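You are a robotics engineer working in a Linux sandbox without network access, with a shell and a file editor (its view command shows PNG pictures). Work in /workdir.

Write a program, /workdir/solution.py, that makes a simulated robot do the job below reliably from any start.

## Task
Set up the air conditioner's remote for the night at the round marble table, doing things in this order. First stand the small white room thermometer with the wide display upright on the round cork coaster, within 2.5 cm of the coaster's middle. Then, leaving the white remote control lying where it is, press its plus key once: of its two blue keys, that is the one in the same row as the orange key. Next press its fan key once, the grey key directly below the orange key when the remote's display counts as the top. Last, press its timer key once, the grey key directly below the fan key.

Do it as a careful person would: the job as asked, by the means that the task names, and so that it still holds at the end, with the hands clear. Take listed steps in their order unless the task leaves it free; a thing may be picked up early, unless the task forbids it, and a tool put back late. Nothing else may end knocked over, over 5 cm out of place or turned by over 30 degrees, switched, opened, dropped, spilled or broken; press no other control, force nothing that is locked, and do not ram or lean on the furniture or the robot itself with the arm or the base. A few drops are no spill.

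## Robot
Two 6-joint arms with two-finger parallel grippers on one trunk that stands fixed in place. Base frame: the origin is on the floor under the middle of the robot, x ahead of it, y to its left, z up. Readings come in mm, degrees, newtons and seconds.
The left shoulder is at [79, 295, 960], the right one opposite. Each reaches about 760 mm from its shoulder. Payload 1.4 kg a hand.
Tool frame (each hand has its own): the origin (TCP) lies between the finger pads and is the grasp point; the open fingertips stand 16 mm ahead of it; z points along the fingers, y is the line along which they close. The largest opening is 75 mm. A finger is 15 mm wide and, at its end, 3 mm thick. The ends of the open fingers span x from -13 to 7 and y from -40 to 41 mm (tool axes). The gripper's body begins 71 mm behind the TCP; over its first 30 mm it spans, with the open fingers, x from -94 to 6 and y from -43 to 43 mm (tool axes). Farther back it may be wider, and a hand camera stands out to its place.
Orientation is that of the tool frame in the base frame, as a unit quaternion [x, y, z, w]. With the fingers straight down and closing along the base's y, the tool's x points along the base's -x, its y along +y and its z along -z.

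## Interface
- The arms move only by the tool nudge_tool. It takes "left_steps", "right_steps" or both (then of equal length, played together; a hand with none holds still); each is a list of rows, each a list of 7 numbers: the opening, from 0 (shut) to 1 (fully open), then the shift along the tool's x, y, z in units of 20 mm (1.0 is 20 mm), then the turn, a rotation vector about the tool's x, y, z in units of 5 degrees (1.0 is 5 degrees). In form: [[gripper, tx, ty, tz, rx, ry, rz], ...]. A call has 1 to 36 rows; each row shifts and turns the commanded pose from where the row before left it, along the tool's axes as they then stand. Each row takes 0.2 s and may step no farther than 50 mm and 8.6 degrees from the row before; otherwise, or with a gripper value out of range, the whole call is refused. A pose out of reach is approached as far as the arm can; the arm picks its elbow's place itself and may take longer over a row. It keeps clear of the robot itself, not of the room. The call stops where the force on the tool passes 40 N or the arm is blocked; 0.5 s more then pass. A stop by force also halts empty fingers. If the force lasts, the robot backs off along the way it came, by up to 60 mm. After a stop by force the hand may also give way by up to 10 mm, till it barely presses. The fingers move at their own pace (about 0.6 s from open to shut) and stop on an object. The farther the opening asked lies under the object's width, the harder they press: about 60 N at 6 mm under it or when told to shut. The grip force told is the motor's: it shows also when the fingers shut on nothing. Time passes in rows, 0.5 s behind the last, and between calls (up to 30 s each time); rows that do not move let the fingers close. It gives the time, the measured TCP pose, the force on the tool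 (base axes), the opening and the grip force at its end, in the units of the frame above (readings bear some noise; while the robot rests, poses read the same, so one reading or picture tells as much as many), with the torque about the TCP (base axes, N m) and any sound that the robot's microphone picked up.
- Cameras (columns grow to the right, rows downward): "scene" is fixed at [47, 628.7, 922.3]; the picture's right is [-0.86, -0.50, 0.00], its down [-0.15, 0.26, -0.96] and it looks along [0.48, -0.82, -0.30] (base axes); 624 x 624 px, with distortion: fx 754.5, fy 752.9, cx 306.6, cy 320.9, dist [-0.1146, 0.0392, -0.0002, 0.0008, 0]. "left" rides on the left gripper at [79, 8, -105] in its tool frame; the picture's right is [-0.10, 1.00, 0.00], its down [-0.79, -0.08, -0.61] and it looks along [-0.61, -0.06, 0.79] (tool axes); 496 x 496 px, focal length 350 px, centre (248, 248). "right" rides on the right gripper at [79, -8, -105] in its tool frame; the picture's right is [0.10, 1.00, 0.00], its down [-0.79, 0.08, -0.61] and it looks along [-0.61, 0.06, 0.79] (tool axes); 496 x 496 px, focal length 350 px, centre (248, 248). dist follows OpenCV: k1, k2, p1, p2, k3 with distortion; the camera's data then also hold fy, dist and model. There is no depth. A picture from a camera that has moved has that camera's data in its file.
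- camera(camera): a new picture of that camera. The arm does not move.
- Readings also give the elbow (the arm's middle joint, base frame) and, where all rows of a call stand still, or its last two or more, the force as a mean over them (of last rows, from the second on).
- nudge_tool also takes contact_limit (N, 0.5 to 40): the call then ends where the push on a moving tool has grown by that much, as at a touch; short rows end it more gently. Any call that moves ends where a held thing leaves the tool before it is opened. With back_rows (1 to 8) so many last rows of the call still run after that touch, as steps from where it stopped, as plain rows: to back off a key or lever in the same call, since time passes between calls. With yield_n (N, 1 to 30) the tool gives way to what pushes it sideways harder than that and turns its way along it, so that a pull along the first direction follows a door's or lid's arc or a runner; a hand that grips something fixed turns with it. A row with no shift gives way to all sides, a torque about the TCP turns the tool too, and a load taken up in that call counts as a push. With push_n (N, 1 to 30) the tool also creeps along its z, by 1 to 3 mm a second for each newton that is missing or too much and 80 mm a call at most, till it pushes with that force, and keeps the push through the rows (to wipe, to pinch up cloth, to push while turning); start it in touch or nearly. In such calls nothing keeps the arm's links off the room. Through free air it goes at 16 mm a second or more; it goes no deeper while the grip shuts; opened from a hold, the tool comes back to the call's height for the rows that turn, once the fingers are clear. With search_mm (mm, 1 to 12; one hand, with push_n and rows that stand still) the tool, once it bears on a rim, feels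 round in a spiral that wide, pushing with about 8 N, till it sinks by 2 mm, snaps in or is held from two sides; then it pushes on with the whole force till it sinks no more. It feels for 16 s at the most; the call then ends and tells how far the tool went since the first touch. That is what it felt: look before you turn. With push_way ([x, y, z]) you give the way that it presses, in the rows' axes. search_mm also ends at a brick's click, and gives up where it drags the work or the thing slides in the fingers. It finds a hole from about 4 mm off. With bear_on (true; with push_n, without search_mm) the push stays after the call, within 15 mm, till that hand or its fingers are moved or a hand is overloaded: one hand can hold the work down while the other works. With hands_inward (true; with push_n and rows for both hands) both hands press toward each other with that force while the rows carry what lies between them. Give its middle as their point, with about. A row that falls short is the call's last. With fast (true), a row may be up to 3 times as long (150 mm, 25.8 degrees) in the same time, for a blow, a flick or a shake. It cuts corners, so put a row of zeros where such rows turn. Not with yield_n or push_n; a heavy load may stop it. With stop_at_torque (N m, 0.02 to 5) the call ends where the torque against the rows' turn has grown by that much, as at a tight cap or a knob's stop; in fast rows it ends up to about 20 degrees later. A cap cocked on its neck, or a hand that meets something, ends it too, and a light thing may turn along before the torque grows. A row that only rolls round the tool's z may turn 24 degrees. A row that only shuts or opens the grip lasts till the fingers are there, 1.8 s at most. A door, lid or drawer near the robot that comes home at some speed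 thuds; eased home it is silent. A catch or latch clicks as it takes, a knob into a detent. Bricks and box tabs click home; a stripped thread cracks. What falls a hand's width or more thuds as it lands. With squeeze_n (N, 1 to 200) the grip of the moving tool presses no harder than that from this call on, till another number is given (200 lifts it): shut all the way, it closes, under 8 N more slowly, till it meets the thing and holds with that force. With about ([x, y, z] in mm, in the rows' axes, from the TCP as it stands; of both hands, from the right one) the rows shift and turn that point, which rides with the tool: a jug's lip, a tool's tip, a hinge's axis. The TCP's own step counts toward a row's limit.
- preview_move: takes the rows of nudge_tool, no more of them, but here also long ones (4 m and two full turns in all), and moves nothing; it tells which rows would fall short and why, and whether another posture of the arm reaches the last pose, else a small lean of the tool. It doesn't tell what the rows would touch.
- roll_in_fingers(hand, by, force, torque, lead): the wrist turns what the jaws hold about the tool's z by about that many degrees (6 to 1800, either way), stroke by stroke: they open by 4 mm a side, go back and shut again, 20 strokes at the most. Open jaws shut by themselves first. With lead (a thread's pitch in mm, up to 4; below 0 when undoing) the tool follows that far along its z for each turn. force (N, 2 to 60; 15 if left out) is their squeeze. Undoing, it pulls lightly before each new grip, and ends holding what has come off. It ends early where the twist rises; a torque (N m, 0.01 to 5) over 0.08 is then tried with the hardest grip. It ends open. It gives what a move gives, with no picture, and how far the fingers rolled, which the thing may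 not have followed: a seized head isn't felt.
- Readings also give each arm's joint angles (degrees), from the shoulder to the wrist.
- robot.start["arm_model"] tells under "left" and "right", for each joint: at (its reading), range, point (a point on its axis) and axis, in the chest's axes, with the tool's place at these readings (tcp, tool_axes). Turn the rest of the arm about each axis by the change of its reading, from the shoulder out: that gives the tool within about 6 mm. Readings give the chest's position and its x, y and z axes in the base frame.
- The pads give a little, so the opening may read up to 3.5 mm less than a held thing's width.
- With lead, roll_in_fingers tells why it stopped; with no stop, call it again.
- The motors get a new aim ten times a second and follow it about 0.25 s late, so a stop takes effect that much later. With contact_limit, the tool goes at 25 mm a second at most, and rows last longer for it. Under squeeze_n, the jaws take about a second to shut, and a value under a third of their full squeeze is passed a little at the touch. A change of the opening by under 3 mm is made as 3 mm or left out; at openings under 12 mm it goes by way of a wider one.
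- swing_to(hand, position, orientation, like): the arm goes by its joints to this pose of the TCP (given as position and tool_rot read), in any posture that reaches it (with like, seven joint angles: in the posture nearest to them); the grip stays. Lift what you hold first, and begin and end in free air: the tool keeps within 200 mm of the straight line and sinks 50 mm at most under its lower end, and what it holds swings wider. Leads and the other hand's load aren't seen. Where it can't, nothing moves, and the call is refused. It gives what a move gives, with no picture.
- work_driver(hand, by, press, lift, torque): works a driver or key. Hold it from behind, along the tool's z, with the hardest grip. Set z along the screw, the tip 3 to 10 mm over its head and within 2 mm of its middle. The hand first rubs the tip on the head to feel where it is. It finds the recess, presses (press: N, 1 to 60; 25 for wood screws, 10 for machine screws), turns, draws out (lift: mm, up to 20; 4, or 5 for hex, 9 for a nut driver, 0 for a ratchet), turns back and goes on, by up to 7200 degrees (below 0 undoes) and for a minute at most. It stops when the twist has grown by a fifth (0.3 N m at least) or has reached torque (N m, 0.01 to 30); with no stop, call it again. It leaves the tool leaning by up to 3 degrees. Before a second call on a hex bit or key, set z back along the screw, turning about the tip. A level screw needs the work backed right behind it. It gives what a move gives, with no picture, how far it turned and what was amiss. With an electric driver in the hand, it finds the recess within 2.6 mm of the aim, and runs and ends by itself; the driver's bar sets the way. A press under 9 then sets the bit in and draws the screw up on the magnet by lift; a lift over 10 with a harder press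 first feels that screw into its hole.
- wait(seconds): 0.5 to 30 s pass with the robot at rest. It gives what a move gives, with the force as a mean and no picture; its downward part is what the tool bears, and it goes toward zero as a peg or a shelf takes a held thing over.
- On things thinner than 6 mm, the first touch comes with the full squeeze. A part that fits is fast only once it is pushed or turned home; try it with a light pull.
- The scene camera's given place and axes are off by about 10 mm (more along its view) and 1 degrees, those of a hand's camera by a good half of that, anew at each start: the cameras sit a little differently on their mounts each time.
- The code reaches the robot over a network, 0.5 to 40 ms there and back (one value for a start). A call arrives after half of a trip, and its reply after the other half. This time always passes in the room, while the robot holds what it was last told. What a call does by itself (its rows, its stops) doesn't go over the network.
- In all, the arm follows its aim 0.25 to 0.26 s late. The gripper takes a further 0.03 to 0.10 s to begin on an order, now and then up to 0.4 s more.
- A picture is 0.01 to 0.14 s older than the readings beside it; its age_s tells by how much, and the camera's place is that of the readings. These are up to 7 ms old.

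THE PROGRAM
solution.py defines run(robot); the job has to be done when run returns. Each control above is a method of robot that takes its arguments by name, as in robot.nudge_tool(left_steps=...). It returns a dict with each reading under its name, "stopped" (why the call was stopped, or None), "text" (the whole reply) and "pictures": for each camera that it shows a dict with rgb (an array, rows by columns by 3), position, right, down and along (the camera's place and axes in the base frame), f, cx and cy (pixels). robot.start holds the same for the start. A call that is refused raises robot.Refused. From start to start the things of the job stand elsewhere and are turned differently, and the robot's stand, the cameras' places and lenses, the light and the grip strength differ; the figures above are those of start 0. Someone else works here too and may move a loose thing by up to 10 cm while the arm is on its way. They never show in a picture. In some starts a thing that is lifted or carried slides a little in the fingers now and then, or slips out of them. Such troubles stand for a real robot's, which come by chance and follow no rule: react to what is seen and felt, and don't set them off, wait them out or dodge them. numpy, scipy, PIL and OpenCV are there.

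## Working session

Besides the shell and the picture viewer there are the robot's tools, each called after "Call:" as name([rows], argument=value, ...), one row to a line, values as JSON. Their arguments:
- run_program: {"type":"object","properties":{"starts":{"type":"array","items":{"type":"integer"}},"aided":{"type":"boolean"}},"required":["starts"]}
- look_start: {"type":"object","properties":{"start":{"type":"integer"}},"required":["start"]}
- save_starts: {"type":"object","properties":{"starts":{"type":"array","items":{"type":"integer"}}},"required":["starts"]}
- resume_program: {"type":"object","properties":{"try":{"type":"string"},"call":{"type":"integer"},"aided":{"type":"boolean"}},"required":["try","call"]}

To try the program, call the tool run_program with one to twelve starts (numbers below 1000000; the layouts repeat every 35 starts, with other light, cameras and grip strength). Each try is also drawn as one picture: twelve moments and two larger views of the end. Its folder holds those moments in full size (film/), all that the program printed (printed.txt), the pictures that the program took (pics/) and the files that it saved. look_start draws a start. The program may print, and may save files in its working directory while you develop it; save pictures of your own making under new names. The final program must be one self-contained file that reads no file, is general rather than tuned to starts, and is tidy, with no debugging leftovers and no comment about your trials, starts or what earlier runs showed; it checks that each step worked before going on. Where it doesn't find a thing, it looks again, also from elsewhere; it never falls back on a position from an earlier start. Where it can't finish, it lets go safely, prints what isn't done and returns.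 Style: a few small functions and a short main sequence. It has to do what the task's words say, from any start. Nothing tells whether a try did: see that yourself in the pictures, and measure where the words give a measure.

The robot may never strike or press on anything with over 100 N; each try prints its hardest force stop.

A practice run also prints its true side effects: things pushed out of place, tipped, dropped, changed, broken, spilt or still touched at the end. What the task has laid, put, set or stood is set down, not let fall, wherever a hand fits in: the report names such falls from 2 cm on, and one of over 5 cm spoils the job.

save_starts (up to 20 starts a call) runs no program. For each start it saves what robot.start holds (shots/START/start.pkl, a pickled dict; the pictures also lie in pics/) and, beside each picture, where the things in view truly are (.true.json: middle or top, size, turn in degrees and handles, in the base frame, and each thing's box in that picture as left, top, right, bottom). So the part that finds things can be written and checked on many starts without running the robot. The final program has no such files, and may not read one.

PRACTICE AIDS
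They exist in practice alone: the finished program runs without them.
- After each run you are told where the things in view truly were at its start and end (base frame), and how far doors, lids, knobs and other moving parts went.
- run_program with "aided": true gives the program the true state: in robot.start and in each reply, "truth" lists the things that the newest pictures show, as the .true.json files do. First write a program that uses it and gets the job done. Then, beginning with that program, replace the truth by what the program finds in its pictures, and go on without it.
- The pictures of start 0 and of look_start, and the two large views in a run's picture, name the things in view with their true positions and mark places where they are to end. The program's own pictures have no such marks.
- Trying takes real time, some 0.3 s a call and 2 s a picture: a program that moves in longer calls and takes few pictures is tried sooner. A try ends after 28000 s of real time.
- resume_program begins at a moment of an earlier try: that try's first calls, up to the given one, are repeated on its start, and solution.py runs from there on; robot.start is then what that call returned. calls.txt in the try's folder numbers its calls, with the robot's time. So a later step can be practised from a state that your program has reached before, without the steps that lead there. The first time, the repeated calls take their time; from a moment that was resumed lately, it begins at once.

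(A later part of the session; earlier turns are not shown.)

```bash
cd /workdir && cat core.py
```

```text
"""Stand the thermometer on the coaster (left hand), then press plus, fan and timer on the remote (right hand).

Things are found by fitting their outlines to the hand cameras' pictures, and each approach is corrected by a
new picture at every stop. Lengths are in mm, angles in degrees.
"""
from collections import namedtuple
from contextlib import suppress
from itertools import cycle, islice, product

import cv2
import numpy as np
from scipy.ndimage import map_coordinates
from scipy.spatial.transform import Rotation

UP = np.array([0.0, 0.0, 1.0])
TABLE_Z = 550.0

# ---------------------------------------------------------------- shapes

Pose = namedtuple("Pose", "at axes")
# match: share of the visible outline that lies on an edge; seen: share of the outline that is visible.
Fit = namedtuple("Fit", "pose match seen")
# parts: convex bodies, each with the maps that show its edge; probes: points, with the material expected there.
Model = namedtuple("Model", "name parts probes yaws")
ORIGIN = Pose(np.zeros(3), np.eye(3))


def turn(axis, degrees):
    return Rotation.from_rotvec(np.multiply(axis, degrees), degrees=True).as_matrix()


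def placed(pose, points):
    """Points given in a pose's own axes, as seen from outside it."""
    return np.asarray(points, float) @ pose.axes.T + pose.at


def joined(frame, pose):
    """A pose given in a frame, as seen from outside it."""
    return Pose(placed(frame, pose.at), frame.axes @ pose.axes)


def within(frame, pose):
    """A pose as seen from a frame."""
    return Pose((pose.at - frame.at) @ frame.axes, frame.axes.T @ pose.axes)


def upright(pose):
    return Pose(pose.at, turn(UP, heading(pose.axes[:, 0])))


def heading(vector):
    return np.degrees(np.arctan2(vector[1], vector[0]))


def flat(direction):
    """The level unit vector with this heading."""
    return turn(UP, direction)[:, 0]


def apart(a, b):
    """The distance between two points, seen from above."""
    return np.linalg.norm((a - b)[:2])


def slab(xs, ys, zs, radius):
    """Corner points of an upright prism whose outline is a rounded rectangle."""
    count = 4 * max(3, int(1.5 * radius ** 0.5))
    angles = (np.arange(count) + 0.5) * 2 * np.pi / count
    x = np.where(np.cos(angles) > 0, xs[1] - radius, xs[0] + radius) + radius * np.cos(angles)
    y = np.where(np.sin(angles) > 0, ys[1] - radius, ys[0] + radius) + radius * np.sin(angles)
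    return np.vstack([np.c_[x, y, np.full(count, z)] for z in zs])


def block(xs, ys, zs, radius):
    """Surface points of a box with rounded edges."""
    ways = np.array([way for way in product(range(3), repeat=3) if 2 in way]) + 0.01
    ways /= np.linalg.norm(ways, axis=1)[:, None]
    corners = zip(product(xs, ys, zs), product((-1, 1), repeat=3))
    return np.vstack([corner + radius * (ways - 1) * signs for corner, signs in corners])


def disc(radius, zs):
    angles = np.linspace(0, 2 * np.pi, 120, endpoint=False)
    return np.vstack([np.c_[radius * np.cos(angles), radius * np.sin(angles), np.full(120, z)] for z in zs])


def key_shape(name, length, width, radius):
    x, y, z = KEYS[name]
    return slab((x - length / 2, x + length / 2), (y - width / 2, y + width / 2), (22, z), radius)


# The keys' tops in the remote's own axes, with x toward its display.
KEYS = {"power": (20, 17.6, 23.4), "plus": (20, -17.6, 23.4), "minus": (0.3, -17.6, 23.4),
        "fan": (0.3, 17.6, 23.4), "timer": (-19.4, 17.6, 23.4)}

MARBLE_RADIUS = 271.6
TABLE = Model(
    "table",
    [("marble edge", disc(MARBLE_RADIUS, [0]))],
    [("marble", disc(245, [0])[::3]), ("wood", disc(290, [0])[::3])],
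    [0])
COASTER = Model(
    "coaster",
    [("cork", disc(50, [0, 6]))],
    [("cork", np.vstack([disc(40, [6])[::15], disc(18, [6])[::30]])), ("no cork", disc(62, [0])[::15])],
    [0])
THERMOMETER = Model(
    "thermometer",
    [("white/bright/dark", block((-16, 1.4), (-44.5, 44.5), (5, 84), 5.3)),
     ("white/bright/dark", block((0, 4.4), (-39.4, 39.4), (10, 79.2), 0.3)),
     ("slate", block((-24.4, 25), (-34.4, 34.4), (0, 7), 1.8))],
    [("case", [(-6, y, z) for y in (-38, -20, 0, 20, 38) for z in (20, 50, 78)]),
     ("no marble", [(x, y, 3) for x in (-21, 21) for y in (-30, 0, 30)]),
     ("no case", [(-6, y, z) for y in (-58, 58) for z in (20, 70)])],
    range(0, 180, 15))
REMOTE = Model(
    "remote",
    [("dark", key_shape("power", 12.3, 13.7, 5.6)), ("dark", key_shape("plus", 12.2, 13.2, 2.6)),
     ("dark", key_shape("minus", 12.2, 13.2, 2.6)), ("bright", slab((34.1, 65.8), (-17.65, 17.65), [22.2], 0.3)),
     ("dark", slab((30, 70), (-22.35, 22.35), [22.1], 5.3))],
    [("green", [(x, y, 22) for x in (38, 50, 62) for y in (-13, 13)]),
     ("slate", [(x, y, 23) for x in (-4, 4, 16, 24) for y in (-22, -13)]),
     ("plastic", [(x, y, 22) for x in (-40, -70) for y in (-20, 20)])],
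    range(0, 360, 10))
REMOTE_BODY = [("plastic", block((-81, 81), (-27.5, 27.5), (0, 23), 2))]

FINGER_WAIST = list(product((6, -27), (0, 6.5), [-3]))
FINGERTIP = np.array([*product((6, -4), (0, 2), [16]), *FINGER_WAIST])
FINGER_ROOT = np.array([*FINGER_WAIST, *product((6, -80), (0, 33), [-60])])


def fingers(opening, shapes):
    return [("always dark", (shape + (0, opening / 2, 0)) * (1, side, 1)) for shape in shapes for side in (1, -1)]


# ---------------------------------------------------------------- vision

def ramp(values, zero, one):
    return np.clip((values - zero) / (one - zero), 0, 1)


def colour_maps(rgb):
    """How well each pixel suits each material, judged against the marble's own colour."""
    light = cv2.GaussianBlur(rgb.astype(np.float32), (0, 0), 1) + 4
    grey, yellow, red = light[..., 1], np.log(light[..., 1] / light[..., 2]), np.log(light[..., 0] / light[..., 1])
    stone = (grey > 80) & (yellow > 0.1) & (red < 0.2)
    stone[len(stone) // 2:] = False
    if not stone.any():
        stone[:] = True
    grey, yellow, red = grey / np.median(grey[stone]), yellow - np.median(yellow[stone]), red - np.median(red[stone])
    lit, pale = ramp(grey, 0.3, 0.55), ramp(yellow, -0.02, -0.12)
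    cork = ramp(cv2.GaussianBlur(red, (0, 0), 1), 0.05, 0.22) * ramp(red, 0.45, 0.35)
    wood = ramp(red, 0.15, 0.3) * ramp(grey, 0.45, 0.3)
    green = ramp(red, -0.04, -0.09) * ramp(yellow, -0.18, -0.12) * lit
    marble = (1 - pale) * lit * (1 - cork) * (1 - green)
    case = np.maximum(pale * lit, green)
    border = np.minimum(cv2.dilate(wood, np.ones((13, 13))), cv2.dilate(marble, np.ones((13, 13)))) > 0.5
    return {"bright": 2 * grey, "dark": -2 * grey, "marble": marble, "no marble": 1 - marble, "wood": wood,
            "marble edge": np.where(border, 2 * grey, np.nan), "cork": cork, "no cork": 1 - cork,
            "white": pale * lit, "case": case, "no case": 1 - case, "green": green,
            "slate": ramp(grey, 0.8, 0.2) * ramp(red, 0.2, 0.05), "plastic": ramp(yellow, 0, -0.2) * lit}


def camera_pose(picture):
    axes = np.array([picture["right"], picture["down"], picture["along"]]).T
    return Pose(np.array(picture["position"], float), Rotation.from_matrix(axes).as_matrix())


class View:
    """A hand camera's picture, the camera's pose, and which pixels are hidden."""

    def __init__(self, picture):
        self.maps = colour_maps(picture["rgb"])
        self.focal, self.centre = picture["f"], np.array([picture["cx"], picture["cy"]]) - 0.5
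        self.camera = camera_pose(picture)
        self.hidden = np.zeros(picture["rgb"].shape[:2], np.uint8)

    def project(self, points):
        local = (points - self.camera.at) @ self.camera.axes
        return self.focal * local[..., :2] / np.maximum(local[..., 2:], 5) + self.centre

    def read(self, image, pixels, outside=0.0):
        return map_coordinates(image, [pixels[..., 1], pixels[..., 0]], order=1, cval=outside, output=np.float32)

    def cover(self, mask, points, margin):
        hull = cv2.convexHull(np.round(self.project(points)).astype(np.int32))
        cv2.fillConvexPoly(mask, hull, 1)
        cv2.polylines(mask, [hull], True, 1, 2 * margin + 1)

    def hide(self, parts, pose):
        for _, points in parts:
            self.cover(self.hidden, placed(pose, points), 4)


def outline(view, points, hidden):
    """Visible points on a convex body's silhouette, with their outward normals in the picture."""
    pixels = view.project(points)
    start = cv2.convexHull(pixels.astype(np.float32), returnPoints=False)[:, 0]
    end = np.roll(start, -1)
    sides = pixels[end] - pixels[start]
    lengths = np.linalg.norm(sides, axis=1) + 1e-9
    way = np.r_[0, np.cumsum(np.minimum(lengths, 400))]
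    marks = np.interp(np.arange(0, way[-1] - 0.1, 2.5), way, np.arange(len(way)))
    side, share = marks.astype(int), marks[:, None] % 1
    samples = (1 - share) * points[start[side]] + share * points[end[side]]
    normals = (sides / lengths[:, None])[side, ::-1] * (1, -1)
    visible = view.read(hidden, view.project(samples), outside=1) == 0
    return samples[visible], normals[visible], len(marks)


def edges(view, parts, pose, reach):
    """Silhouette points, their normals, and how far along each the picture's edge lies (nan: no edge)."""
    hidden, found, total = view.hidden.copy(), [], 0
    offsets = np.arange(-reach - 1, reach + 1.1, 0.5)
    for cues, shape in parts:
        points, normals, count = outline(view, placed(pose, shape), hidden)
        view.cover(hidden, placed(pose, shape), 1)
        pixels = view.project(points)[:, None] + offsets[:, None] * normals[:, None]
        profiles = np.array([view.read(view.maps[cue], pixels, np.nan) for cue in cues.split("/")])
        profiles[:, view.read(view.hidden, pixels) > 0] = np.nan
        step = np.nan_to_num(profiles[..., :-4] - profiles[..., 4:]).max(axis=0)
        middle = offsets[2:-2]
        best = np.argmax(step * np.exp(-0.5 * (middle / reach) ** 2), axis=1)
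        peak = step[np.arange(len(step)), best]
        weight = np.clip(step - 0.6 * peak[:, None], 0, None) * (abs(middle - middle[best, None]) <= 2)
        gap = weight @ middle / (weight.sum(axis=1) + 1e-9)
        found.append((points, normals, np.where(peak > 0.2, gap, np.nan)))
        total += count
    return (*(np.concatenate(column) for column in zip(*found)), total)


def fit(view, parts, pose, prior, slack, reach=16):
    """Pull a model onto the picture's edges; slack (mm, then degrees) is how far it may stray from prior."""
    stiffness = 1 / np.r_[slack[:3], np.radians(slack[3:])] ** 2
    for reach in np.r_[np.geomspace(reach, 3, 7), 3, 3, 3].round():
        points, normals, gaps, _ = edges(view, parts, pose, reach)
        points, normals, gaps = (a[np.isfinite(gaps)] for a in (points, normals, gaps))
        pull = np.stack([((view.project(points + 0.1 * axis) - view.project(points)) * normals).sum(1) * 10
                         for axis in np.eye(3)], axis=1)
        slopes = np.c_[pull, np.cross(points - pose.at, pull)]
        stray = np.r_[pose.at - prior.at, Rotation.from_matrix(pose.axes @ prior.axes.T).as_rotvec()]
        change = np.zeros(6)
        for _ in range(4):
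            weights = 1 / (1 + ((gaps - slopes @ change) / (reach / 3)) ** 2) / (reach / 2) ** 2
            change = np.linalg.solve((slopes.T * weights) @ slopes + np.diag(stiffness),
                                     (slopes.T * weights) @ gaps - stiffness * stray)
        pose = Pose(pose.at + change[:3], Rotation.from_rotvec(change[3:]).as_matrix() @ pose.axes)
    _, _, gaps, total = edges(view, parts, pose, 3)
    return Fit(pose, np.sum(abs(gaps) < 1.6) / max(len(gaps), 30), len(gaps) / max(total, 1))


def guesses(view, model, middle, radius, spacing, count):
    """The most promising upright poses on a level grid round a place, going by colour alone."""
    steps = np.arange(-radius, radius + 1, spacing)
    grid = np.stack(np.meshgrid(steps, steps, [0]), -1).reshape(-1, 3)
    grid = grid[np.linalg.norm(grid, axis=1) <= radius] + middle
    scores = np.zeros((len(model.yaws), len(grid)))
    for material, probes in model.probes:
        votes = (2 * view.maps[material] - 1) * (view.hidden == 0)
        for row, yaw in zip(scores, model.yaws):
            row += view.read(votes, view.project(grid[:, None] + probes @ turn(UP, yaw).T)).mean(axis=1)
    poses = []
    for _ in range(count):
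        row, column = np.unravel_index(scores.argmax(), scores.shape)
        poses.append(Pose(grid[column], turn(UP, model.yaws[row])))
        alike = abs((np.array(model.yaws) - model.yaws[row] + 180) % 360 - 180) <= 30
        scores[np.ix_(alike, np.linalg.norm(grid - grid[column], axis=1) < 6 * spacing)] = -9
    return poses


def colouring(view, model, pose):
    """How far the picture has the model's colours at this pose, from 0 to 1."""
    scores = []
    for material, probes in model.probes:
        pixels = view.project(placed(pose, probes))
        pixels = pixels[view.read(view.hidden, pixels, outside=1) == 0]
        scores.append(view.read(view.maps[material], pixels).mean() if len(pixels) else 0.7)
    return np.mean(scores)


def locate(view, model, middle, radius, least_score, expected=None):
    """Where the thing stands in this view, within a radius of some place; None if it isn't seen there."""
    poses = guesses(view, model, middle, radius, np.clip(radius / 10, 2.5, 5), 3 if expected else 6)
    if model is THERMOMETER:
        poses += [Pose(p.at - 12 * p.axes[:, 0], turn(UP, 180) @ p.axes) for p in poses]
    wide = np.clip(16 * view.focal / np.linalg.norm(middle - view.camera.at), 16, 32)
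    seeds = [(pose, wide) for pose in poses] + ([(upright(expected), reach) for reach in (6, wide)] if expected else [])
    best, best_rank = None, 0
    for guess, reach in seeds:
        pose, match, seen = fit(view, model.parts, guess, guess, (30, 30, 5, 2, 2, 20), reach)
        score = match * colouring(view, model, pose) * min(1, 2 * seen)
        rank = score * seen ** 0.3 * pose.axes[2, 2] ** 25
        if score > least_score and apart(pose.at, middle) < radius and rank > best_rank:
            best, best_rank = pose, rank
    return best


# ---------------------------------------------------------------- motion

SWIVEL, SHOULDER, ELBOW, WRIST = np.eye(7)[[0, 1, 3, 4]]
TIP = (6, 0, 16)
REST = np.zeros(6)
# Places to look from: distance from the shoulder, outward swing from the table's middle, and the hand's lean.
LOOKOUTS = [(370, 5, 0), (330, 5, -15), (450, 5, 5), (370, 25, -5), (370, -18, -5), (440, 25, 10), (440, -18, 10)]


class Trouble(Exception):
    """A step did not go as planned."""


class Hand:
    """One arm. Its pose is the motors' reading, corrected by what its camera last saw."""

    def __init__(self, robot, side):
        self.robot, self.side, self.grip, self.clicks = robot, side, 1.0, 0
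        self.note(robot.start)
        self.arm = robot.start["arm_model"][side]
        self.shoulder = np.r_[self.arm["point"][0][:2], TABLE_Z]
        self.mount = within(self.reading, camera_pose(robot.start["pictures"][side]))
< truncated lines 321-378 >
...p_way(joint) for joint in joints]) @ joints
        return self.joint_rows(changes, int(np.linalg.norm(shift) / step) + 1)

    def move(self, at, axes=None, step=30, tolerance=None):
        """Go straight to a pose; with a tolerance, make up for what the joints' friction leaves undone."""
        for _ in range(6):
            self.play(self.rows_for(at - self.pose.at, axes, step) + [REST])
            if tolerance is None or np.linalg.norm(at - self.pose.at) < tolerance:
                return
            axes = None

    def set_grip(self, grip):
        self.grip = grip
        self.play([REST] * 3)

    @property
    def calibrated(self):
        return self.finger_fit.match > 0.48

    def calibrate(self, view):
        """Find how the camera sits on its mount: the open fingers are what stays dark from picture to picture."""
        view.maps["always dark"] = self.always_dark = np.minimum(self.always_dark, view.maps["dark"])
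        view.camera, tips = self.mount, fingers(self.opening, [FINGERTIP])
        for x, y in product(range(-16, 17, 8), repeat=2):
            result = fit(view, tips, Pose(np.array([x, y, 0]), np.eye(3)), ORIGIN, (6, 6, 6, 0.3, 0.3, 0.3), 14)
            if result.match > self.finger_fit.match:
                self.finger_fit = result

    def look(self):
        """A new view, with the gripper masked out."""
        view = View(self.robot.camera(camera=self.side)["pictures"][self.side])
        self.reading = joined(view.camera, within(self.mount, ORIGIN))
        if self.opening > 74 and not self.calibrated:
            self.calibrate(view)
        view.camera = within(self.finger_fit.pose, self.mount)
        view.hide(fingers(self.opening, [FINGERTIP, FINGER_ROOT]), ORIGIN)
        view.hidden[int(view.project(np.array([6, 0, -55]))[1]):] = 1
        view.camera = joined(self.pose, view.camera)
        return view

    def level(self, view, seen):
        """Correct the hand's pose and its view, given that a thing seen at this pose stands flat on the table."""
        camera, thing = within(self.pose, view.camera), within(self.pose, seen)
        tilt = Rotation.align_vectors([UP], [seen.axes[:, 2]])[0].as_matrix()
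        self.error = Pose(self.error.at, tilt @ self.error.axes)
        self.error = Pose(self.error.at + UP * (TABLE_Z - placed(self.pose, thing.at)[2]), self.error.axes)
        view.camera = joined(self.pose, camera)
        return joined(self.pose, thing)

    def find_table(self, view):
        """Find the marble's rim, which gives the table's middle and a level for the hand."""
        if self.table is None:
            guess, slack = guesses(view, TABLE, np.r_[self.pose.at[:2], TABLE_Z], 400, 10, 1)[0], (40, 40, 8, 4, 4, 0.1)
        else:
            guess, slack = Pose(self.table, np.eye(3)), (15, 15, 8, 2.5, 2.5, 0.1)
        table, match, seen = fit(view, TABLE.parts, guess, guess, slack, 32)
        if match > 0.5 and seen > 0.1:
            self.table = self.level(view, table).at


def aim(direction, lean):
    """Tool axes with the fingers down, leaning by so many degrees toward a compass direction."""
    return turn(UP, direction) @ turn((0, 1, 0), 180 - lean)


def lift(hand):
    """Raise the hand clear of everything on the table, slanting forward if the robot's body is in the way."""
    for slant in (0, 0.5, 1.5):
        gap = TABLE_Z + 150 - hand.pose.at[2]
        if gap > 15:
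            with suppress(Trouble):
                hand.move(hand.pose.at + gap * np.array([slant, 0, 1]), step=20)


def perch(hand, radius, direction, lean):
    """Go to a place high over the table, so far from the shoulder, or as near to it as the arm gets."""
    lift(hand)
    with suppress(Trouble):
        hand.move(hand.shoulder + radius * flat(direction) + 290 * UP, aim(direction, lean))


def park(hand):
    perch(hand, 330, 0, 0)


def survey(hand, models):
    """Look over the table from one place after another until all these things are found, the remote first."""
    outward = np.sign(hand.shoulder[1])
    found = {model.name: None for model in models}
    for radius, swing, lean in islice(hand.lookouts, 2 * len(LOOKOUTS)):
        middle = -30 * outward if hand.table is None else heading(hand.table - hand.shoulder)
        perch(hand, radius, middle + swing * outward, lean)
        view = hand.look()
        hand.find_table(view)
        for model in models:
            if hand.table is not None and (model is REMOTE or found["remote"]):
                found[model.name] = locate(view, model, hand.table, MARBLE_RADIUS, 0.6) or found[model.name]
            if found[model.name]:
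                view.hide(REMOTE_BODY if model is REMOTE else model.parts, found[model.name])
        if all(found.values()) and hand.calibrated:
            break
    if not all(found.values()):
        raise Trouble("can't find the " + " or the ".join(name for name in found if not found[name]))
    return list(found.values())


def track(view, model, expected, leeway):
    """Find a thing again near where it was last seen."""
    pose = locate(view, model, expected.at, leeway, 0.35, expected)
    if pose is None:
        raise Trouble(f"the {model.name} is no longer where it was")
    return pose


# ---------------------------------------------------------------- the thermometer

GRIP_POINT = (-5.8, 0, 64)


def grip_pose(hand, thermometer, lean, skew, distance):
    """The tool's pose at some distance from taking the thermometer by its faces, coming along its edge."""
    edge, outward = thermometer.axes[:, 1], thermometer.at - hand.shoulder
    direction = heading(edge * np.sign(edge @ outward))
    direction += np.clip(heading(outward) - direction, -skew, skew)
    return Pose(placed(thermometer, GRIP_POINT) - distance * aim(direction, lean + 8)[:, 2], aim(direction, lean))


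def choose_grip(hand, thermometer, coaster):
    """A lean that will reach out to the coaster, if the arm can take the thermometer so; askew as a last resort."""
    wanted = np.interp(apart(coaster.at, hand.shoulder), (550, 640), (30, 50))
    for lean, skew in ((wanted, 0), (30, 0), (20, 0), (45, 12), (10, 0), (45, 24)):
        far, near = (grip_pose(hand, thermometer, lean, skew, distance) for distance in (128, -10))
        if hand.can_play(hand.rows_for(far.at - hand.pose.at, far.axes) + [np.r_[within(far, near).at / 20, 0, 0, 0]]):
            return lean, skew
    raise Trouble("the thermometer is out of reach")


def grasp(hand, thermometer, lean, skew):
    """Close in on the thermometer, looking at every stop, and take it."""
    stops = (128, 30, None, 40), (77, 15, None, 20), (32, 15, 3, 20), (4, 15, 2.5, 10)
    for distance, step, tolerance, leeway in stops:
        hand.move(*grip_pose(hand, thermometer, lean, skew, distance), step, tolerance)
        view = hand.look()
        thermometer = hand.level(view, track(view, THERMOMETER, thermometer, leeway))
    hand.set_grip(0.5)
    hand.set_grip(0)
    if not 14 < hand.opening < 26:
        raise Trouble("the fingers missed the thermometer")
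    face = hand.pose.axes[:, 1] * np.sign(hand.pose.axes[:, 1] @ thermometer.axes[:, 0])
    hand.load = within(hand.pose, Pose(thermometer.at, turn(UP, heading(face))))


def watch_load(hand):
    """Look how the thermometer now sits in the fingers; gives the view, with the thermometer masked out."""
    view = hand.look()
    expected = joined(hand.pose, hand.load)
    fits = [fit(view, THERMOMETER.parts, expected, expected, (8, 8, 8, 5, 5, 5), reach) for reach in (6, 32)]
    pose, match, _ = max(fits, key=lambda result: result.match)
    if hand.opening < 12 or match < 0.45:
        raise Trouble("the thermometer slipped")
    hand.load = within(hand.pose, pose)
    if within(pose, hand.pose).at[2] > 80:
        raise Trouble("the thermometer hangs too low in the fingers")
    view.hide(THERMOMETER.parts, pose)
    return view


def carry_to(hand, foot, direction=None, tolerance=None):
    """Bring the held thermometer's foot to a place, upright, with the hand pointing in that direction."""
    swing = 0 if direction is None else direction - heading(hand.pose.axes[:, 2])
    goal = Pose(foot, turn(UP, swing) @ upright(joined(hand.pose, hand.load)).axes)
    hand.move(*joined(goal, within(hand.load, ORIGIN)), step=14, tolerance=tolerance)
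    return watch_load(hand)


def foot_of(hand):
    return placed(hand.pose, hand.load.at)


def clear_of(remote, point):
    """The nearest place at which the carried thermometer keeps clear of the remote."""
    along = np.clip((point - remote.at) @ remote.axes[:, 0], -55, 55)
    away = (point - placed(remote, (along, 0, 0))) * (1, 1, 0)
    return point + away * max(0, 100 / np.linalg.norm(away) - 1)


def carry(hand, coaster, remote):
    """Carry the thermometer low over the table till the coaster lies just ahead; gives the view from there."""
    start = foot_of(hand) + 22 * UP
    carry_to(hand, start, tolerance=4)
    first, last = heading(hand.pose.axes[:, 2]), heading(coaster.at - hand.shoulder)
    end = np.r_[coaster.at[:2], TABLE_Z + 25] - 80 * flat(last)
    for share in (0.35, 0.7, 1):
        view = carry_to(hand, clear_of(remote, start + share * (end - start)), first + share * (last - first))
    return view


def centre(hand, view, coaster):
    """Bring the held thermometer just over the coaster's middle, coming lower as it gets nearer."""
    for _ in range(8):
        coaster = hand.level(view, upright(track(view, COASTER, coaster, 130)))
        foot, direction = foot_of(hand), heading(coaster.at - hand.shoulder)
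        goal = coaster.at - 3 * flat(direction)
        gap = apart(goal, foot)
        if gap < 6 and foot[2] < TABLE_Z + 16:
            return coaster
        goal += (foot - goal) * (1, 1, 0) * (0.3 if gap > 50 else 0) + UP * np.interp(gap, (10, 50), (12, 25))
        view = carry_to(hand, goal, direction, None if gap > 50 else 2.5)
    raise Trouble("the thermometer did not settle over the coaster")


def set_down(hand):
    """Go down in small steps till the hand lags behind them, as the thermometer bears on something."""
    top = hand.reading.at[2]
    hand.play([REST] * 3)
    for step in range(20):
        lag = 3 * step - (top - hand.reading.at[2])
        if hand.opening < 12 or lag > (6 if foot_of(hand)[2] < TABLE_Z + 16 else 15):
            return
        hand.move(hand.pose.at - 3 * UP)


def let_go(hand):
    """Put down whatever the hand holds, open it, and draw it back."""
    with suppress(Trouble):
        if hand.load:
            set_down(hand)
    hand.load = None
    with suppress(Trouble):
        if hand.grip < 1:
            hand.set_grip(0.45)
            hand.set_grip(1)
        if hand.pose.at[2] < TABLE_Z + 110:
            hand.move(hand.pose.at - 55 * flat(heading(hand.pose.axes[:, 2])) + 65 * UP, step=15)


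def stands_on(view, thermometer, coaster):
    thermometer = track(view, THERMOMETER, thermometer, 30)
    view.hide(THERMOMETER.parts, thermometer)
    return apart(thermometer.at, track(view, COASTER, coaster, 30).at) < 16


def stand_thermometer(hand):
    """Carry the thermometer over until it is seen standing free on the coaster."""
    for _ in range(7):
        remote, thermometer, coaster = survey(hand, [REMOTE, THERMOMETER, COASTER])
        if apart(thermometer.at, coaster.at) < 12:
            return
        try:
            grasp(hand, thermometer, *choose_grip(hand, thermometer, coaster))
            coaster = centre(hand, carry(hand, coaster, remote), coaster)
            thermometer = joined(hand.pose, hand.load)
            let_go(hand)
            if stands_on(hand.look(), thermometer, coaster):
                return
        except Trouble as trouble:
            print(f"Starting over: {trouble}.")
            let_go(hand)
    raise Trouble("the thermometer did not stay on the coaster")


# ---------------------------------------------------------------- the keys

# Shares of the joints on the way down and up. A joint that gave way on the key would make the tip hop and press twice.
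PUSH = SHOULDER + 0.15 * ELBOW + 0.2 * WRIST
RELEASE = SHOULDER + 0.15 * ELBOW - 0.2 * WRIST


def stroke_rows(hand, joints, drop, step):
    """Rows that lower the fingertip by so much, or raise it, by turning the joints in these shares."""
    return hand.joint_rows(joints * drop / -hand.tip_way(joints)[2], int(abs(drop) / step) + 1)


def sight(hand, remote, key):
    """The fingertip's height over a key, and the level shift that brings the key into the path of a push."""
    way, offset = hand.tip_way(PUSH), placed(hand.pose, TIP) - placed(remote, KEYS[key])
    return offset[2], offset[2] * way / way[2] - offset


def hover(hand, remote, key):
    """Bring the fingertip down toward a key, correcting by what the camera sees at each stop."""
    target = placed(remote, KEYS[key])
    direction = heading(target - hand.shoulder)
    axes = aim(direction, np.interp(apart(target, hand.shoulder), (430, 570), (32, 46)))
    hand.move(target + 55 * UP + 55 * flat(direction) - axes @ TIP, axes)
    hand.play(hand.joint_rows(3 * ELBOW, 3))
    for goal in (28, 18, 10, 10, 10, 10, 10):
        remote = track(hand.look(), REMOTE, remote, 40 if goal > 20 else 15)
        height, shift = sight(hand, remote, key)
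        if height < 4:
            break
        if height < 15 and np.linalg.norm(shift) < 2.5:
            return remote, height
        hand.play(hand.tip_rows(shift, 6) + stroke_rows(hand, PUSH, max(0, height - goal), 5))
    raise Trouble(f"the fingertip did not settle over the {key} key")


def press(hand, remote, key):
    """Press a key till it has clicked once; gives the remote's latest pose."""
    clicks, depth = hand.clicks, 13
    for _ in range(8):
        try:
            remote, height = hover(hand, remote or survey(hand, [REMOTE])[0], key)
            if hand.clicks == clicks:
                down, up = stroke_rows(hand, PUSH, height + depth, 2.5), stroke_rows(hand, RELEASE, -28 - depth, 12)
                hand.play(down + [REST] + up)
                depth += 1
        except Trouble as trouble:
            print(f"Starting over: {trouble}.")
            remote = None
        if hand.clicks > clicks + 1:
            print(f"Not done as asked: the {key} key clicked {hand.clicks - clicks} times.")
        if hand.clicks > clicks:
            return remote
    raise Trouble(f"the {key} key did not click")


def run(robot):
    left, right = Hand(robot, "left"), Hand(robot, "right")
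    to_do = ["thermometer", "plus", "fan", "timer"]
    try:
        park(right)
        stand_thermometer(left)
        to_do.remove("thermometer")
        park(left)
        remote, = survey(right, [REMOTE])
        right.set_grip(0)
        while to_do:
            remote = press(right, remote, to_do[0])
            to_do.pop(0)
    except (Trouble, robot.Refused) as trouble:
        print(f"Not done: {', '.join(to_do)}, because {trouble}.")
        let_go(left)
        park(left)
    park(right)
```

```bash
cd /workdir && ls -la && cat tail.py && cat build.sh && cat chk.py && diff core.py final_v1.py && diff solution.py final_v1.py && echo same
```

```text
total 243368
drwxr-xr-x   6 agent agent      4096 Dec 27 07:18 .
drwxr-xr-x  22 root  root       4096 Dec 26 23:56 ..
-rw-r--r--   1 agent agent      8270 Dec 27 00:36 ba_remote.pkl
-rw-r--r--   1 agent agent      4874 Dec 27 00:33 ba_remote.py
-rw-r--r--   1 agent agent      4989 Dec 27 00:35 ba_remote2.py
-rw-r--r--   1 agent agent      2783 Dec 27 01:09 ba_th.py
-rw-r--r--   1 agent agent       103 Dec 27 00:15 build.sh
-rw-r--r--   1 agent agent      2692 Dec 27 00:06 cal1.py
-rw-r--r--   1 agent agent      1994 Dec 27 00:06 cal2.py
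-rw-r--r--   1 agent agent      1646 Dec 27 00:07 cal3.py
-rw-r--r--   1 agent agent      1635 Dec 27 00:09 cal4.py
-rw-r--r--   1 agent agent       683 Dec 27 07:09 chk.py
-rw-r--r--   1 agent agent     33051 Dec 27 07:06 core.py
-rw-r--r--   1 agent agent       267 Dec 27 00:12 dbg.py
-rw-r--r--   1 agent agent       657 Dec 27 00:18 disp.py
-rw-r--r--   1 agent agent      1861 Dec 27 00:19 exp1.py
-rw-r--r--   1 agent agent       359 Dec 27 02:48 exp10.py
-rw-r--r--   1 agent agent      2244 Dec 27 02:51 exp11.py
-rw-r--r--   1 agent agent      2307 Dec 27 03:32 exp12.py
-rw-r--r--   1 agent agent      2680 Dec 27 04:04 exp13.py
-rw-r--r--   1 agent agent      2814 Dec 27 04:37 exp14.py
-rw-r--r--   1 agent agent      2812 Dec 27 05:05 exp15.py
-rw-r--r--   1 agent agent      2028 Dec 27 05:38 exp16.py
-rw-r--r--   1 agent agent      2500 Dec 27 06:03 exp17.py
-rw-r--r--   1 agent agent      1458 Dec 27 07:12 exp18.py
-rw-r--r--   1 agent agent      1882 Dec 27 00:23 exp2.py
-rw-r--r--   1 agent agent      2236 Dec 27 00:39 exp3.py
-rw-r--r--   1 agent agent      2068 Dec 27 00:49 exp4.py
-rw-r--r--   1 agent agent      2304 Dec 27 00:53 exp5.py
-rw-r--r--   1 agent agent      1052 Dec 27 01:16 exp6.py
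-rw-r--r--   1 agent agent      2845 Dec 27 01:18 exp7.py
-rw-r--r--   1 agent agent      2528 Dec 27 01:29 exp8.py
-rw-r--r--   1 agent agent      2214 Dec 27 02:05 exp9.py
-rw-r--r--   1 agent agent      1876 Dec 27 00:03 explib.py
-rw-r--r--   1 agent agent     86374 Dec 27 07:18 false.pkl
-rw-r--r--   1 agent agent    908396 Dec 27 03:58 fcand.pkl
-rw-r--r--   1 agent agent     33051 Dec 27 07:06 final_v1.py
-rw-r--r--   1 agent agent 246663236 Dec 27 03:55 fing.pkl
-rw-r--r--   1 agent agent    132877 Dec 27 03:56 fingres.pkl
-rw-r--r--   1 agent agent    694897 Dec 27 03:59 frows.pkl
-rw-r--r--   1 agent agent    144324 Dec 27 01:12 gate.pkl
-rw-r--r--   1 agent agent      8444 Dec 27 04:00 hand.py
-rw-r--r--   1 agent agent      7146 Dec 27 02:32 hand_019.py
-rw-r--r--   1 agent agent      7794 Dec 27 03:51 hand_025.py
-rw-r--r--   1 agent agent      1952 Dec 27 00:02 kin.py
-rw-r--r--   1 agent agent       308 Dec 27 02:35 lg.sh
-rw-r--r--   1 agent agent       570 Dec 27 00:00 mont.py
-rw-r--r--   1 agent agent       379 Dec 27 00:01 mp.py
-rw-r--r--   1 agent agent       576 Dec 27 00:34 ov.py
drwxr-xr-x   2 agent agent      4096 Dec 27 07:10 pics
-rw-r--r--   1 agent agent      2250 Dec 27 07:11 replay.py
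-rw-r--r--   1 agent agent       806 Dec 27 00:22 res.py
drwxr-xr-x 138 agent agent      4096 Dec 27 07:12 runs
drwxr-xr-x  29 agent agent      4096 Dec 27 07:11 shots
-rw-r--r--   1 agent agent     33051 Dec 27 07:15 solution.py
-rw-r--r--   1 agent agent       304 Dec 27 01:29 st.py
-rw-r--r--   1 agent agent      1209 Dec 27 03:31 st2.py
-rw-r--r--   1 agent agent      1515 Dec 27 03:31 st3.py
-rw-r--r--   1 agent agent       712 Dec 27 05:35 st4.py
-rw-r--r--   1 agent agent       909 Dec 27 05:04 st5.py
-rw-r--r--   1 agent agent       757 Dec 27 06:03 st6.py
drwxr-xr-x   3 agent agent      4096 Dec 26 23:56 start0
-rw-r--r--   1 agent agent     11999 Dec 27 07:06 steps.py
-rw-r--r--   1 agent agent     10169 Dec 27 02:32 steps_019.py
-rw-r--r--   1 agent agent     11501 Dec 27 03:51 steps_025.py
-rw-r--r--   1 agent agent     11854 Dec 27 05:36 steps_030.py
-rw-r--r--   1 agent agent      7682 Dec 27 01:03 steps_old.py
-rw-r--r--   1 agent agent       721 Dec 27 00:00 summ.py
-rw-r--r--   1 agent agent       839 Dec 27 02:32 t_clear.py
-rw-r--r--   1 agent agent       980 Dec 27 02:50 t_dbg.py
-rw-r--r--   1 agent agent      1367 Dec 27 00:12 t_det.py
-rw-r--r--   1 agent agent      2060 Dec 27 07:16 t_false.py
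-rw-r--r--   1 agent agent      1250 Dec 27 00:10 t_fing.py
-rw-r--r--   1 agent agent      1536 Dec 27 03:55 t_fing2.py
-rw-r--r--   1 agent agent       728 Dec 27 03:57 t_fing3.py
-rw-r--r--   1 agent agent      1359 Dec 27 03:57 t_fing4.py
-rw-r--r--   1 agent agent       879 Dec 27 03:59 t_fing5.py
-rw-r--r--   1 agent agent       879 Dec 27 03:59 t_fing6.py
-rw-r--r--   1 agent agent      1197 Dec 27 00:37 t_g.py
-rw-r--r--   1 agent agent      1325 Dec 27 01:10 t_gate.py
-rw-r--r--   1 agent agent       837 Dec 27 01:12 t_gate2.py
-rw-r--r--   1 agent agent       724 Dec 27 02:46 t_hold.py
-rw-r--r--   1 agent agent      1080 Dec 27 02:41 t_rem.py
-rw-r--r--   1 agent agent       798 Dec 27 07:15 t_sc.py
-rw-r--r--   1 agent agent      1122 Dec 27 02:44 t_sv.py
-rw-r--r--   1 agent agent       682 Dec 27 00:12 t_tab.py
-rw-r--r--   1 agent agent      1638 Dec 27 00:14 t_th.py
-rw-r--r--   1 agent agent      1818 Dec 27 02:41 t_tr.py
-rw-r--r--   1 agent agent      4080 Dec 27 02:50 tail.py
-rw-r--r--   1 agent agent     12608 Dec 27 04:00 vis.py
-rw-r--r--   1 agent agent     11858 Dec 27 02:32 vis_019.py
-rw-r--r--   1 agent agent     11835 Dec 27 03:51 vis_025.py
-rw-r--r--   1 agent agent     11269 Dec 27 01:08 vis_old.py
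-rw-r--r--   1 agent agent       852 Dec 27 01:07 vw.py


# ======== dev harness
import pickle as _pk, traceback as _tb
_run, _fit, _locate = run, fit, locate
_LOG, _LOOKS, _TXT = [], [], []
import builtins as _b
def _p(*a): _TXT.append(' '.join(map(str, a)))
def print(*a): _p('>>>', *a); _b.print(*a)
np.set_printoptions(suppress=True, precision=1, linewidth=200)
_look = Hand.look
def _l(self):
    before = dict(side=self.side, mount=tuple(self.mount), finger_fit=(tuple(self.finger_fit.pose), *self.finger_fit[1:]), error=tuple(self.error), table=self.table, opening=self.opening)
    v = _look(self)
    import sys
    _LOOKS.append(dict(before, reply=_LOG[-1], where=sys._getframe(1).f_code.co_name, camera=tuple(v.camera), tool=tuple(self.pose), found={}))
    _p(f'  look{len(_LOOKS)-1} {self.side} {_LOOKS[-1]["where"]} tcp {self.pose.at} err {Rotation.from_matrix(self.error.axes).as_rotvec(degrees=True)[:2]} dz {self.error.at[2]:.1f} fing {self.finger_fit.pose.at} {self.finger_fit.match:.2f}')
    return v
Hand.look = _l
_F = {}; _R = []
def fit(view, parts, *a, **k):
    r = _fit(view, parts, *a, **k)
    import sys
    if parts is TABLE.parts: _p(f'     table {r.match:.2f}/{r.seen:.2f} at {r.pose.at} up {r.pose.axes[:2,2]*57.3}')
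    if sys._getframe(1).f_code.co_name == 'watch_load' and a[-1] == 32:
        r0 = r; r = max(r, _R[-1], key=lambda q: q.match)
        _LOOKS[-1]['found']['thermometer'] = tuple(r.pose)
        _p(f'     held {r.match:.2f}/{r.seen:.2f} at {r.pose.at} up {r.pose.axes[:2,2]*57.3} moved {r.pose.at-a[1].at}')
        r = r0
    _R.append(r); return r
def locate(view, model, *a, **k):
    _R.clear(); p = _locate(view, model, *a, **k)
    if p is None: _p(f'     {model.name} NONE', [f'{r.match:.2f}/{r.seen:.2f}' for r in sorted(_R, key=lambda r: -r.match)[:3]])
    else:
        r = [r for r in _R if r.pose is p]; _LOOKS[-1]['found'][model.name] = tuple(p); _LOOKS[-1]['camera'] = tuple(view.camera)
        _p(f'     {model.name}', f'{r[0].match:.2f}/{r[0].seen:.2f}' if r else '', f'at {p.at} yaw {heading(p.axes[:,0]):.1f} up {p.axes[:2,2]*57.3}')
    return p
class _Robot:
    def __init__(s, r): s.r = r; s.start = r.start; s.Refused = r.Refused
    def __getattr__(s, n):
        def call(**k):
            o = getattr(s.r, n)(**k); _LOG.append(o)
            if n == 'nudge_tool':
                side = 'left' if 'left_steps' in k else 'right'; rows = np.array(k[side + '_steps'])
                Rm = Rotation.from_quat(o[side + '_tool_rot']).as_matrix()
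                _p(f'    mv {side[0]} n{len(rows)} ~{Rm @ rows[:,1:4].sum(0)*20} -> {np.array(o[side+"_position"])} F {o[side+"_force"]} w {o[side+"_width"]} el {o[side+"_joint angles"][3]:.0f} t {o["time"]}', o['stopped'] or '', 'HEARD ' + str(o['heard']) if 'heard' in o else '', {q: o[q] for q in o if not q.startswith(('left', 'right', 'chest')) and q not in ('head pan, tilt', 'time', 'text', 'stopped', 'pictures', 'truth', 'heard')} or '', ' | '.join(x for x in o['text'].split('\n') if x and not x.startswith(('left_', 'right_', 'chest', 'time', 'heard', 'head', 'truth', 'left joints', 'right joints')))[:400])
            return o
        return call
def run(robot):
    try: _run(_Robot(robot))
    except Exception: print(_tb.format_exc())
    print('heard', ' '.join(str(o['heard'].count('click') or o['heard']) for o in _LOG if o.get('heard')), 'looks', len(_LOOKS))
    open('log.txt', 'w').write('\n'.join(_TXT))
    _pk.dump(dict(start=robot.start, looks=_LOOKS), open('looks.pkl', 'wb'))



_sight = sight
def sight(hand, remote, key):
    h, sh = _sight(hand, remote, key)
    _p('SIGHT', key, round(h, 1), sh @ turn(UP, heading(hand.pose.at - hand.shoulder)), 'lean', round(np.degrees(np.arccos(-hand.pose.axes[2, 2]))))
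    return h, sh
_choose = choose_grip
def choose_grip(*a):
    l = _choose(*a); _p('LEAN', l); return l
_press = press
EXTRA = 0
def press(hand, remote, key):
    remote = _press(hand, remote, key)
    if key == 'timer' and EXTRA:
        n = len(_LOOKS)
        for k in ('plus', 'fan', 'timer') * EXTRA: remote = _press(hand, remote, k); del _LOOKS[n:]
    return remote
cat vis.py hand.py steps.py > core.py; cat core.py tail.py > solution.py; python3 -c "import solution"
import sys,glob,os,json,numpy as np
from PIL import Image,ImageDraw
runs=sorted(glob.glob(f'runs/{sys.argv[1]}_*'),key=lambda s:int(s.split('start')[1]))
tiles=[]
for r in runs:
    ix=sorted(int(os.path.basename(f)[:3]) for f in glob.glob(r+'/pics/*_right.png'))
    last=[a for a,b in zip(ix,ix[1:]+[999]) if b-a>=5][-3:]
    for i,k in zip(last,('plus','fan','timer')):
        im=Image.open(f'{r}/pics/{i:03d}_right.png').crop((140,90,350,290)); ImageDraw.Draw(im).text((2,2),f"{r.split('start')[1]} {k}",fill=(255,0,255)); tiles.append(im)
W=Image.new('RGB',(210*6,200*((len(tiles)+5)//6)))
for i,t in enumerate(tiles): W.paste(t,(210*(i%6),200*(i//6)))
W.save('pics/keys.png')
same
```

```bash
cd /workdir && sed -n 315,385p core.py
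```

```text
        self.robot, self.side, self.grip, self.clicks = robot, side, 1.0, 0
        self.note(robot.start)
        self.arm = robot.start["arm_model"][side]
        self.shoulder = np.r_[self.arm["point"][0][:2], TABLE_Z]
        self.mount = within(self.reading, camera_pose(robot.start["pictures"][side]))
        self.finger_fit, self.always_dark = Fit(ORIGIN, 0, 0), 0
        self.error, self.table, self.load = ORIGIN, None, None
        self.lookouts = cycle(LOOKOUTS)
        self.look()

    def note(self, reply):
        self.reading = Pose(np.array(reply[self.side + "_position"]),
                            Rotation.from_quat(reply[self.side + "_tool_rot"]).as_matrix())
        self.opening, self.joints = reply[self.side + "_width"], np.array(reply[self.side + "_joint angles"])

    @property
    def pose(self):
        return Pose(self.reading.at + self.error.at, self.error.axes @ self.reading.axes)

    def steps(self, rows):
        return {self.side + "_steps": [[self.grip, *map(float, row)] for row in rows]}

    def can_play(self, rows):
        return "fall short" not in self.robot.preview_move(**self.steps(rows))["text"]

    def play(self, rows):
        for first in range(0, len(rows), 36):
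            reply = self.robot.nudge_tool(**self.steps(rows[first:first + 36]))
            self.note(reply)
            self.clicks += str(reply.get("heard")).count("click")
            if reply["stopped"]:
                raise Trouble(f"the {self.side} arm stopped: {reply['stopped']}")
            if "out of reach" in reply["text"]:
                raise Trouble(f"the {self.side} arm can't get there")

    def rows_for(self, shift, axes=None, step=30):
        """Rows that shift the tool in a straight line while turning it to these axes."""
        spin = np.zeros(3) if axes is None else Rotation.from_matrix(self.pose.axes.T @ axes).as_rotvec(degrees=True)
        count = int(np.ceil(max(1, np.linalg.norm(shift) / step, np.linalg.norm(spin) / min(8, step / 3))))
        return [np.r_[shift @ self.reading.axes @ turn(spin, i / count) / 20, spin / 5] / count for i in range(count)]

    def bent(self, changes):
        """The tool's pose in the chest's axes if the joints were turned by these angles."""
        pose = Pose(np.array(self.arm["tcp"]), np.array(self.arm["tool_axes"]).T)
        angles = self.joints + changes - self.arm["at"]
        for point, axis, angle in reversed(list(zip(self.arm["point"], self.arm["axis"], angles))):
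            pose = joined(Pose(point - turn(axis, angle) @ point, turn(axis, angle)), pose)
        return pose

    def joint_rows(self, changes, count):
        """Rows that turn the joints evenly by these angles."""
        poses = [self.bent(changes * share) for share in np.linspace(0, 1, count + 1)]
        steps = map(within, poses, poses[1:])
        return [np.r_[at / 20, Rotation.from_matrix(axes).as_rotvec(degrees=True) / 5] for at, axes in steps]

    def tip_way(self, joint):
        """How the fingertip moves for each degree of a joint's turn."""
        return placed(self.bent(joint / 2), TIP) - placed(self.bent(-joint / 2), TIP)

    def tip_rows(self, shift, step):
        """Rows that shift the fingertip with the elbow held still, as its stick and slip would shake the tip."""
        joints = np.array([SWIVEL, SHOULDER, WRIST])
        changes = shift @ np.linalg.inv([self.tip_way(joint) for joint in joints]) @ joints
        return self.joint_rows(changes, int(np.linalg.norm(shift) / step) + 1)

    def move(self, at, axes=None, step=30, tolerance=None):
        """Go straight to a pose; with a tolerance, make up for what the joints' friction leaves undone."""
        for _ in range(6):
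            self.play(self.rows_for(at - self.pose.at, axes, step) + [REST])
            if tolerance is None or np.linalg.norm(at - self.pose.at) < tolerance:
                return
```

```bash
cd /workdir && cat replay.py t_false.py; ls runs | tail -30; cat runs/034_*start25/printed.txt; ls runs/034_*start25; cat runs/034_*start34/printed.txt
```

```text
import sys,json,pickle,numpy as np,glob,importlib
from PIL import Image
import core as C
from core import *
np.set_printoptions(suppress=True,precision=1)
class Fake:
    def __init__(s,run,start):
        s.run=run; s.start=pickle.load(open(f'shots/{start}/start.pkl','rb')); s.next=1
    def camera(s,camera):
        p=json.load(open(f'{s.run}/pics/{s.next:03d}_{camera}.json')); p['rgb']=np.array(Image.open(f'{s.run}/pics/{s.next:03d}_{camera}.png').convert('RGB'))
        return {'pictures':{camera:p}}
_fit=C.fit; LOG=[]
def fit2(view,parts,*a,**k):
    r=_fit(view,parts,*a,**k); LOG.append(r); return r
C.fit=fit2
def show(view,model,top=4):
    for r in sorted(LOG,key=lambda r:-r.match)[:top]: print(f'      m {r.match:.2f} seen {r.seen:.2f} col {colouring(view,model,r.pose):.2f} at {r.pose.at} yaw {heading(r.pose.axes[:,0]):.0f} up {r.pose.axes[:2,2]*57.3}')
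def loc(view,model,*a):
    LOG.clear(); p=C.locate(view,model,*a); print('  ',model.name,None if p is None else p.at); show(view,model,1 if p else 4); return p
if __name__=='__main__':
    R=Fake('runs/034_start34',34); h=Hand(R,'left')
    def look(n): R.next=n; print(n); return h.look()
    v=look(6); h.find_table(v); print(h.table,h.finger_fit.match)
    rem=loc(v,REMOTE,h.table,MARBLE_RADIUS,.6); v.hide(REMOTE_BODY,rem); th=loc(v,THERMOMETER,h.table,MARBLE_RADIUS,.6)
    for n,lee in ((9,40),(12,20),(15,20),(17,10)):
        v=look(n); print('   expected',th.at); p=loc(v,THERMOMETER,th.at,lee,.35,th)
        if p: th=h.level(v,p); print('   err',Rotation.from_matrix(h.error.axes).as_rotvec(degrees=True),h.error.at)
    for n in (22,25):
        v=look(n); h.find_table(v)
        rem=loc(v,REMOTE,h.table,MARBLE_RADIUS,.6) or rem; v.hide(REMOTE_BODY,rem); th=loc(v,THERMOMETER,h.table,MARBLE_RADIUS,.6) or th
    for n,lee in ((28,40),(31,20),(34,20),(38,10)):
        v=look(n); p=loc(v,THERMOMETER,th.at,lee,.35,th)
        if p: th=h.level(v,p)
    th=None
    for n in (63,66,68,71,73,76,78):
        v=look(n); h.find_table(v)
        rem=loc(v,REMOTE,h.table,MARBLE_RADIUS,.6) or rem; v.hide(REMOTE_BODY,rem); th=loc(v,THERMOMETER,h.table,MARBLE_RADIUS,.6) or th
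        if th: v.hide(THERMOMETER.parts,th)
        loc(v,COASTER,h.table,MARBLE_RADIUS,.6)
import pickle,glob,sys,numpy as np
from multiprocessing import Pool
import core as C
from core import *
_fit=C.fit; LOG=[]
def fit2(*a,**k):
    r=_fit(*a,**k); LOG.append(r); return r
C.fit=fit2
def mkview(L):
    v=View(L['reply']['pictures'][L['side']]); v.camera=within(Pose(*L['finger_fit'][0]),Pose(*L['mount']))
    v.hide(fingers(L['opening'],[FINGERTIP,FINGER_ROOT]),ORIGIN); v.hidden[int(v.project(np.array([6,0,-55]))[1]):]=1
    v.camera=Pose(*L['camera']); return v
def job(f):
    rng=np.random.default_rng(0); out=[]
    for i,L in enumerate(pickle.load(open(f,'rb'))['looks']):
        if L['where'] not in ('grasp','survey') or 'thermometer' not in L['found']: continue
        v=mkview(L); T=Pose(*L['found']['thermometer'])
        if 'remote' in L['found']: v.hide(REMOTE_BODY,Pose(*L['found']['remote']))
        for k in range(4):
            off=rng.uniform(3,5) if k==0 else rng.uniform(25,100); E=Pose(T.at+off*flat(rng.uniform(0,360)),T.axes)
            lee=30 if L['where']=='survey' else (40,20,10)[rng.integers(3)]
            LOG.clear(); p=C.locate(v,THERMOMETER,E.at,lee,0,E)
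            if p is None: continue
            r=[r for r in LOG if r.pose is p][0]; c=colouring(v,THERMOMETER,p)
            out.append((f[5:-10],i,L['where'],k==0,apart(p.at,T.at),abs((heading(p.axes[:,0])-heading(T.axes[:,0])+180)%360-180),r.match,r.seen,c,r.match*c*min(1,2*r.seen)))
    return out
if __name__=='__main__':
    fs=sorted(sum((glob.glob(f'runs/{r}_*/looks.pkl') for r in sys.argv[1:]),[]))
    R=sum(Pool(2).map(job,fs),[]); pickle.dump(R,open('false.pkl','wb'))
    for w in ('grasp','survey'):
        good=[r for r in R if r[2]==w and r[3]]; bad=[r for r in R if r[2]==w and r[4]>15]
        print(w,len(good),'true',np.quantile([r[-1] for r in good],[0,.02,.1,.5]).round(2),len(bad),'false',np.quantile([r[-1] for r in bad],[.5,.9,.98,1]).round(2))
        for r in sorted(good,key=lambda r:r[-1])[:4]+sorted(bad,key=lambda r:-r[-1])[:8]: print('  ',*[round(float(x),2) if isinstance(x,(float,np.floating)) else x for x in r])
031_start128
031_start129
031_start140
031_start141
031_start152
032_start124
032_start128
032_start129
032_start141
032_start152
032_start163
033_start124
033_start129
033_start163
033_start164
033_start175
033_start178
033_start182
033_start190
034_start25
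034_start26
034_start27
034_start28
034_start29
034_start30
034_start31
034_start32
034_start33
034_start34
036_start31
calls.txt
film
film.png
pics
printed.txt
solution.py
Starting over: the thermometer is no longer where it was.
Starting over: the left arm can't get there.
```

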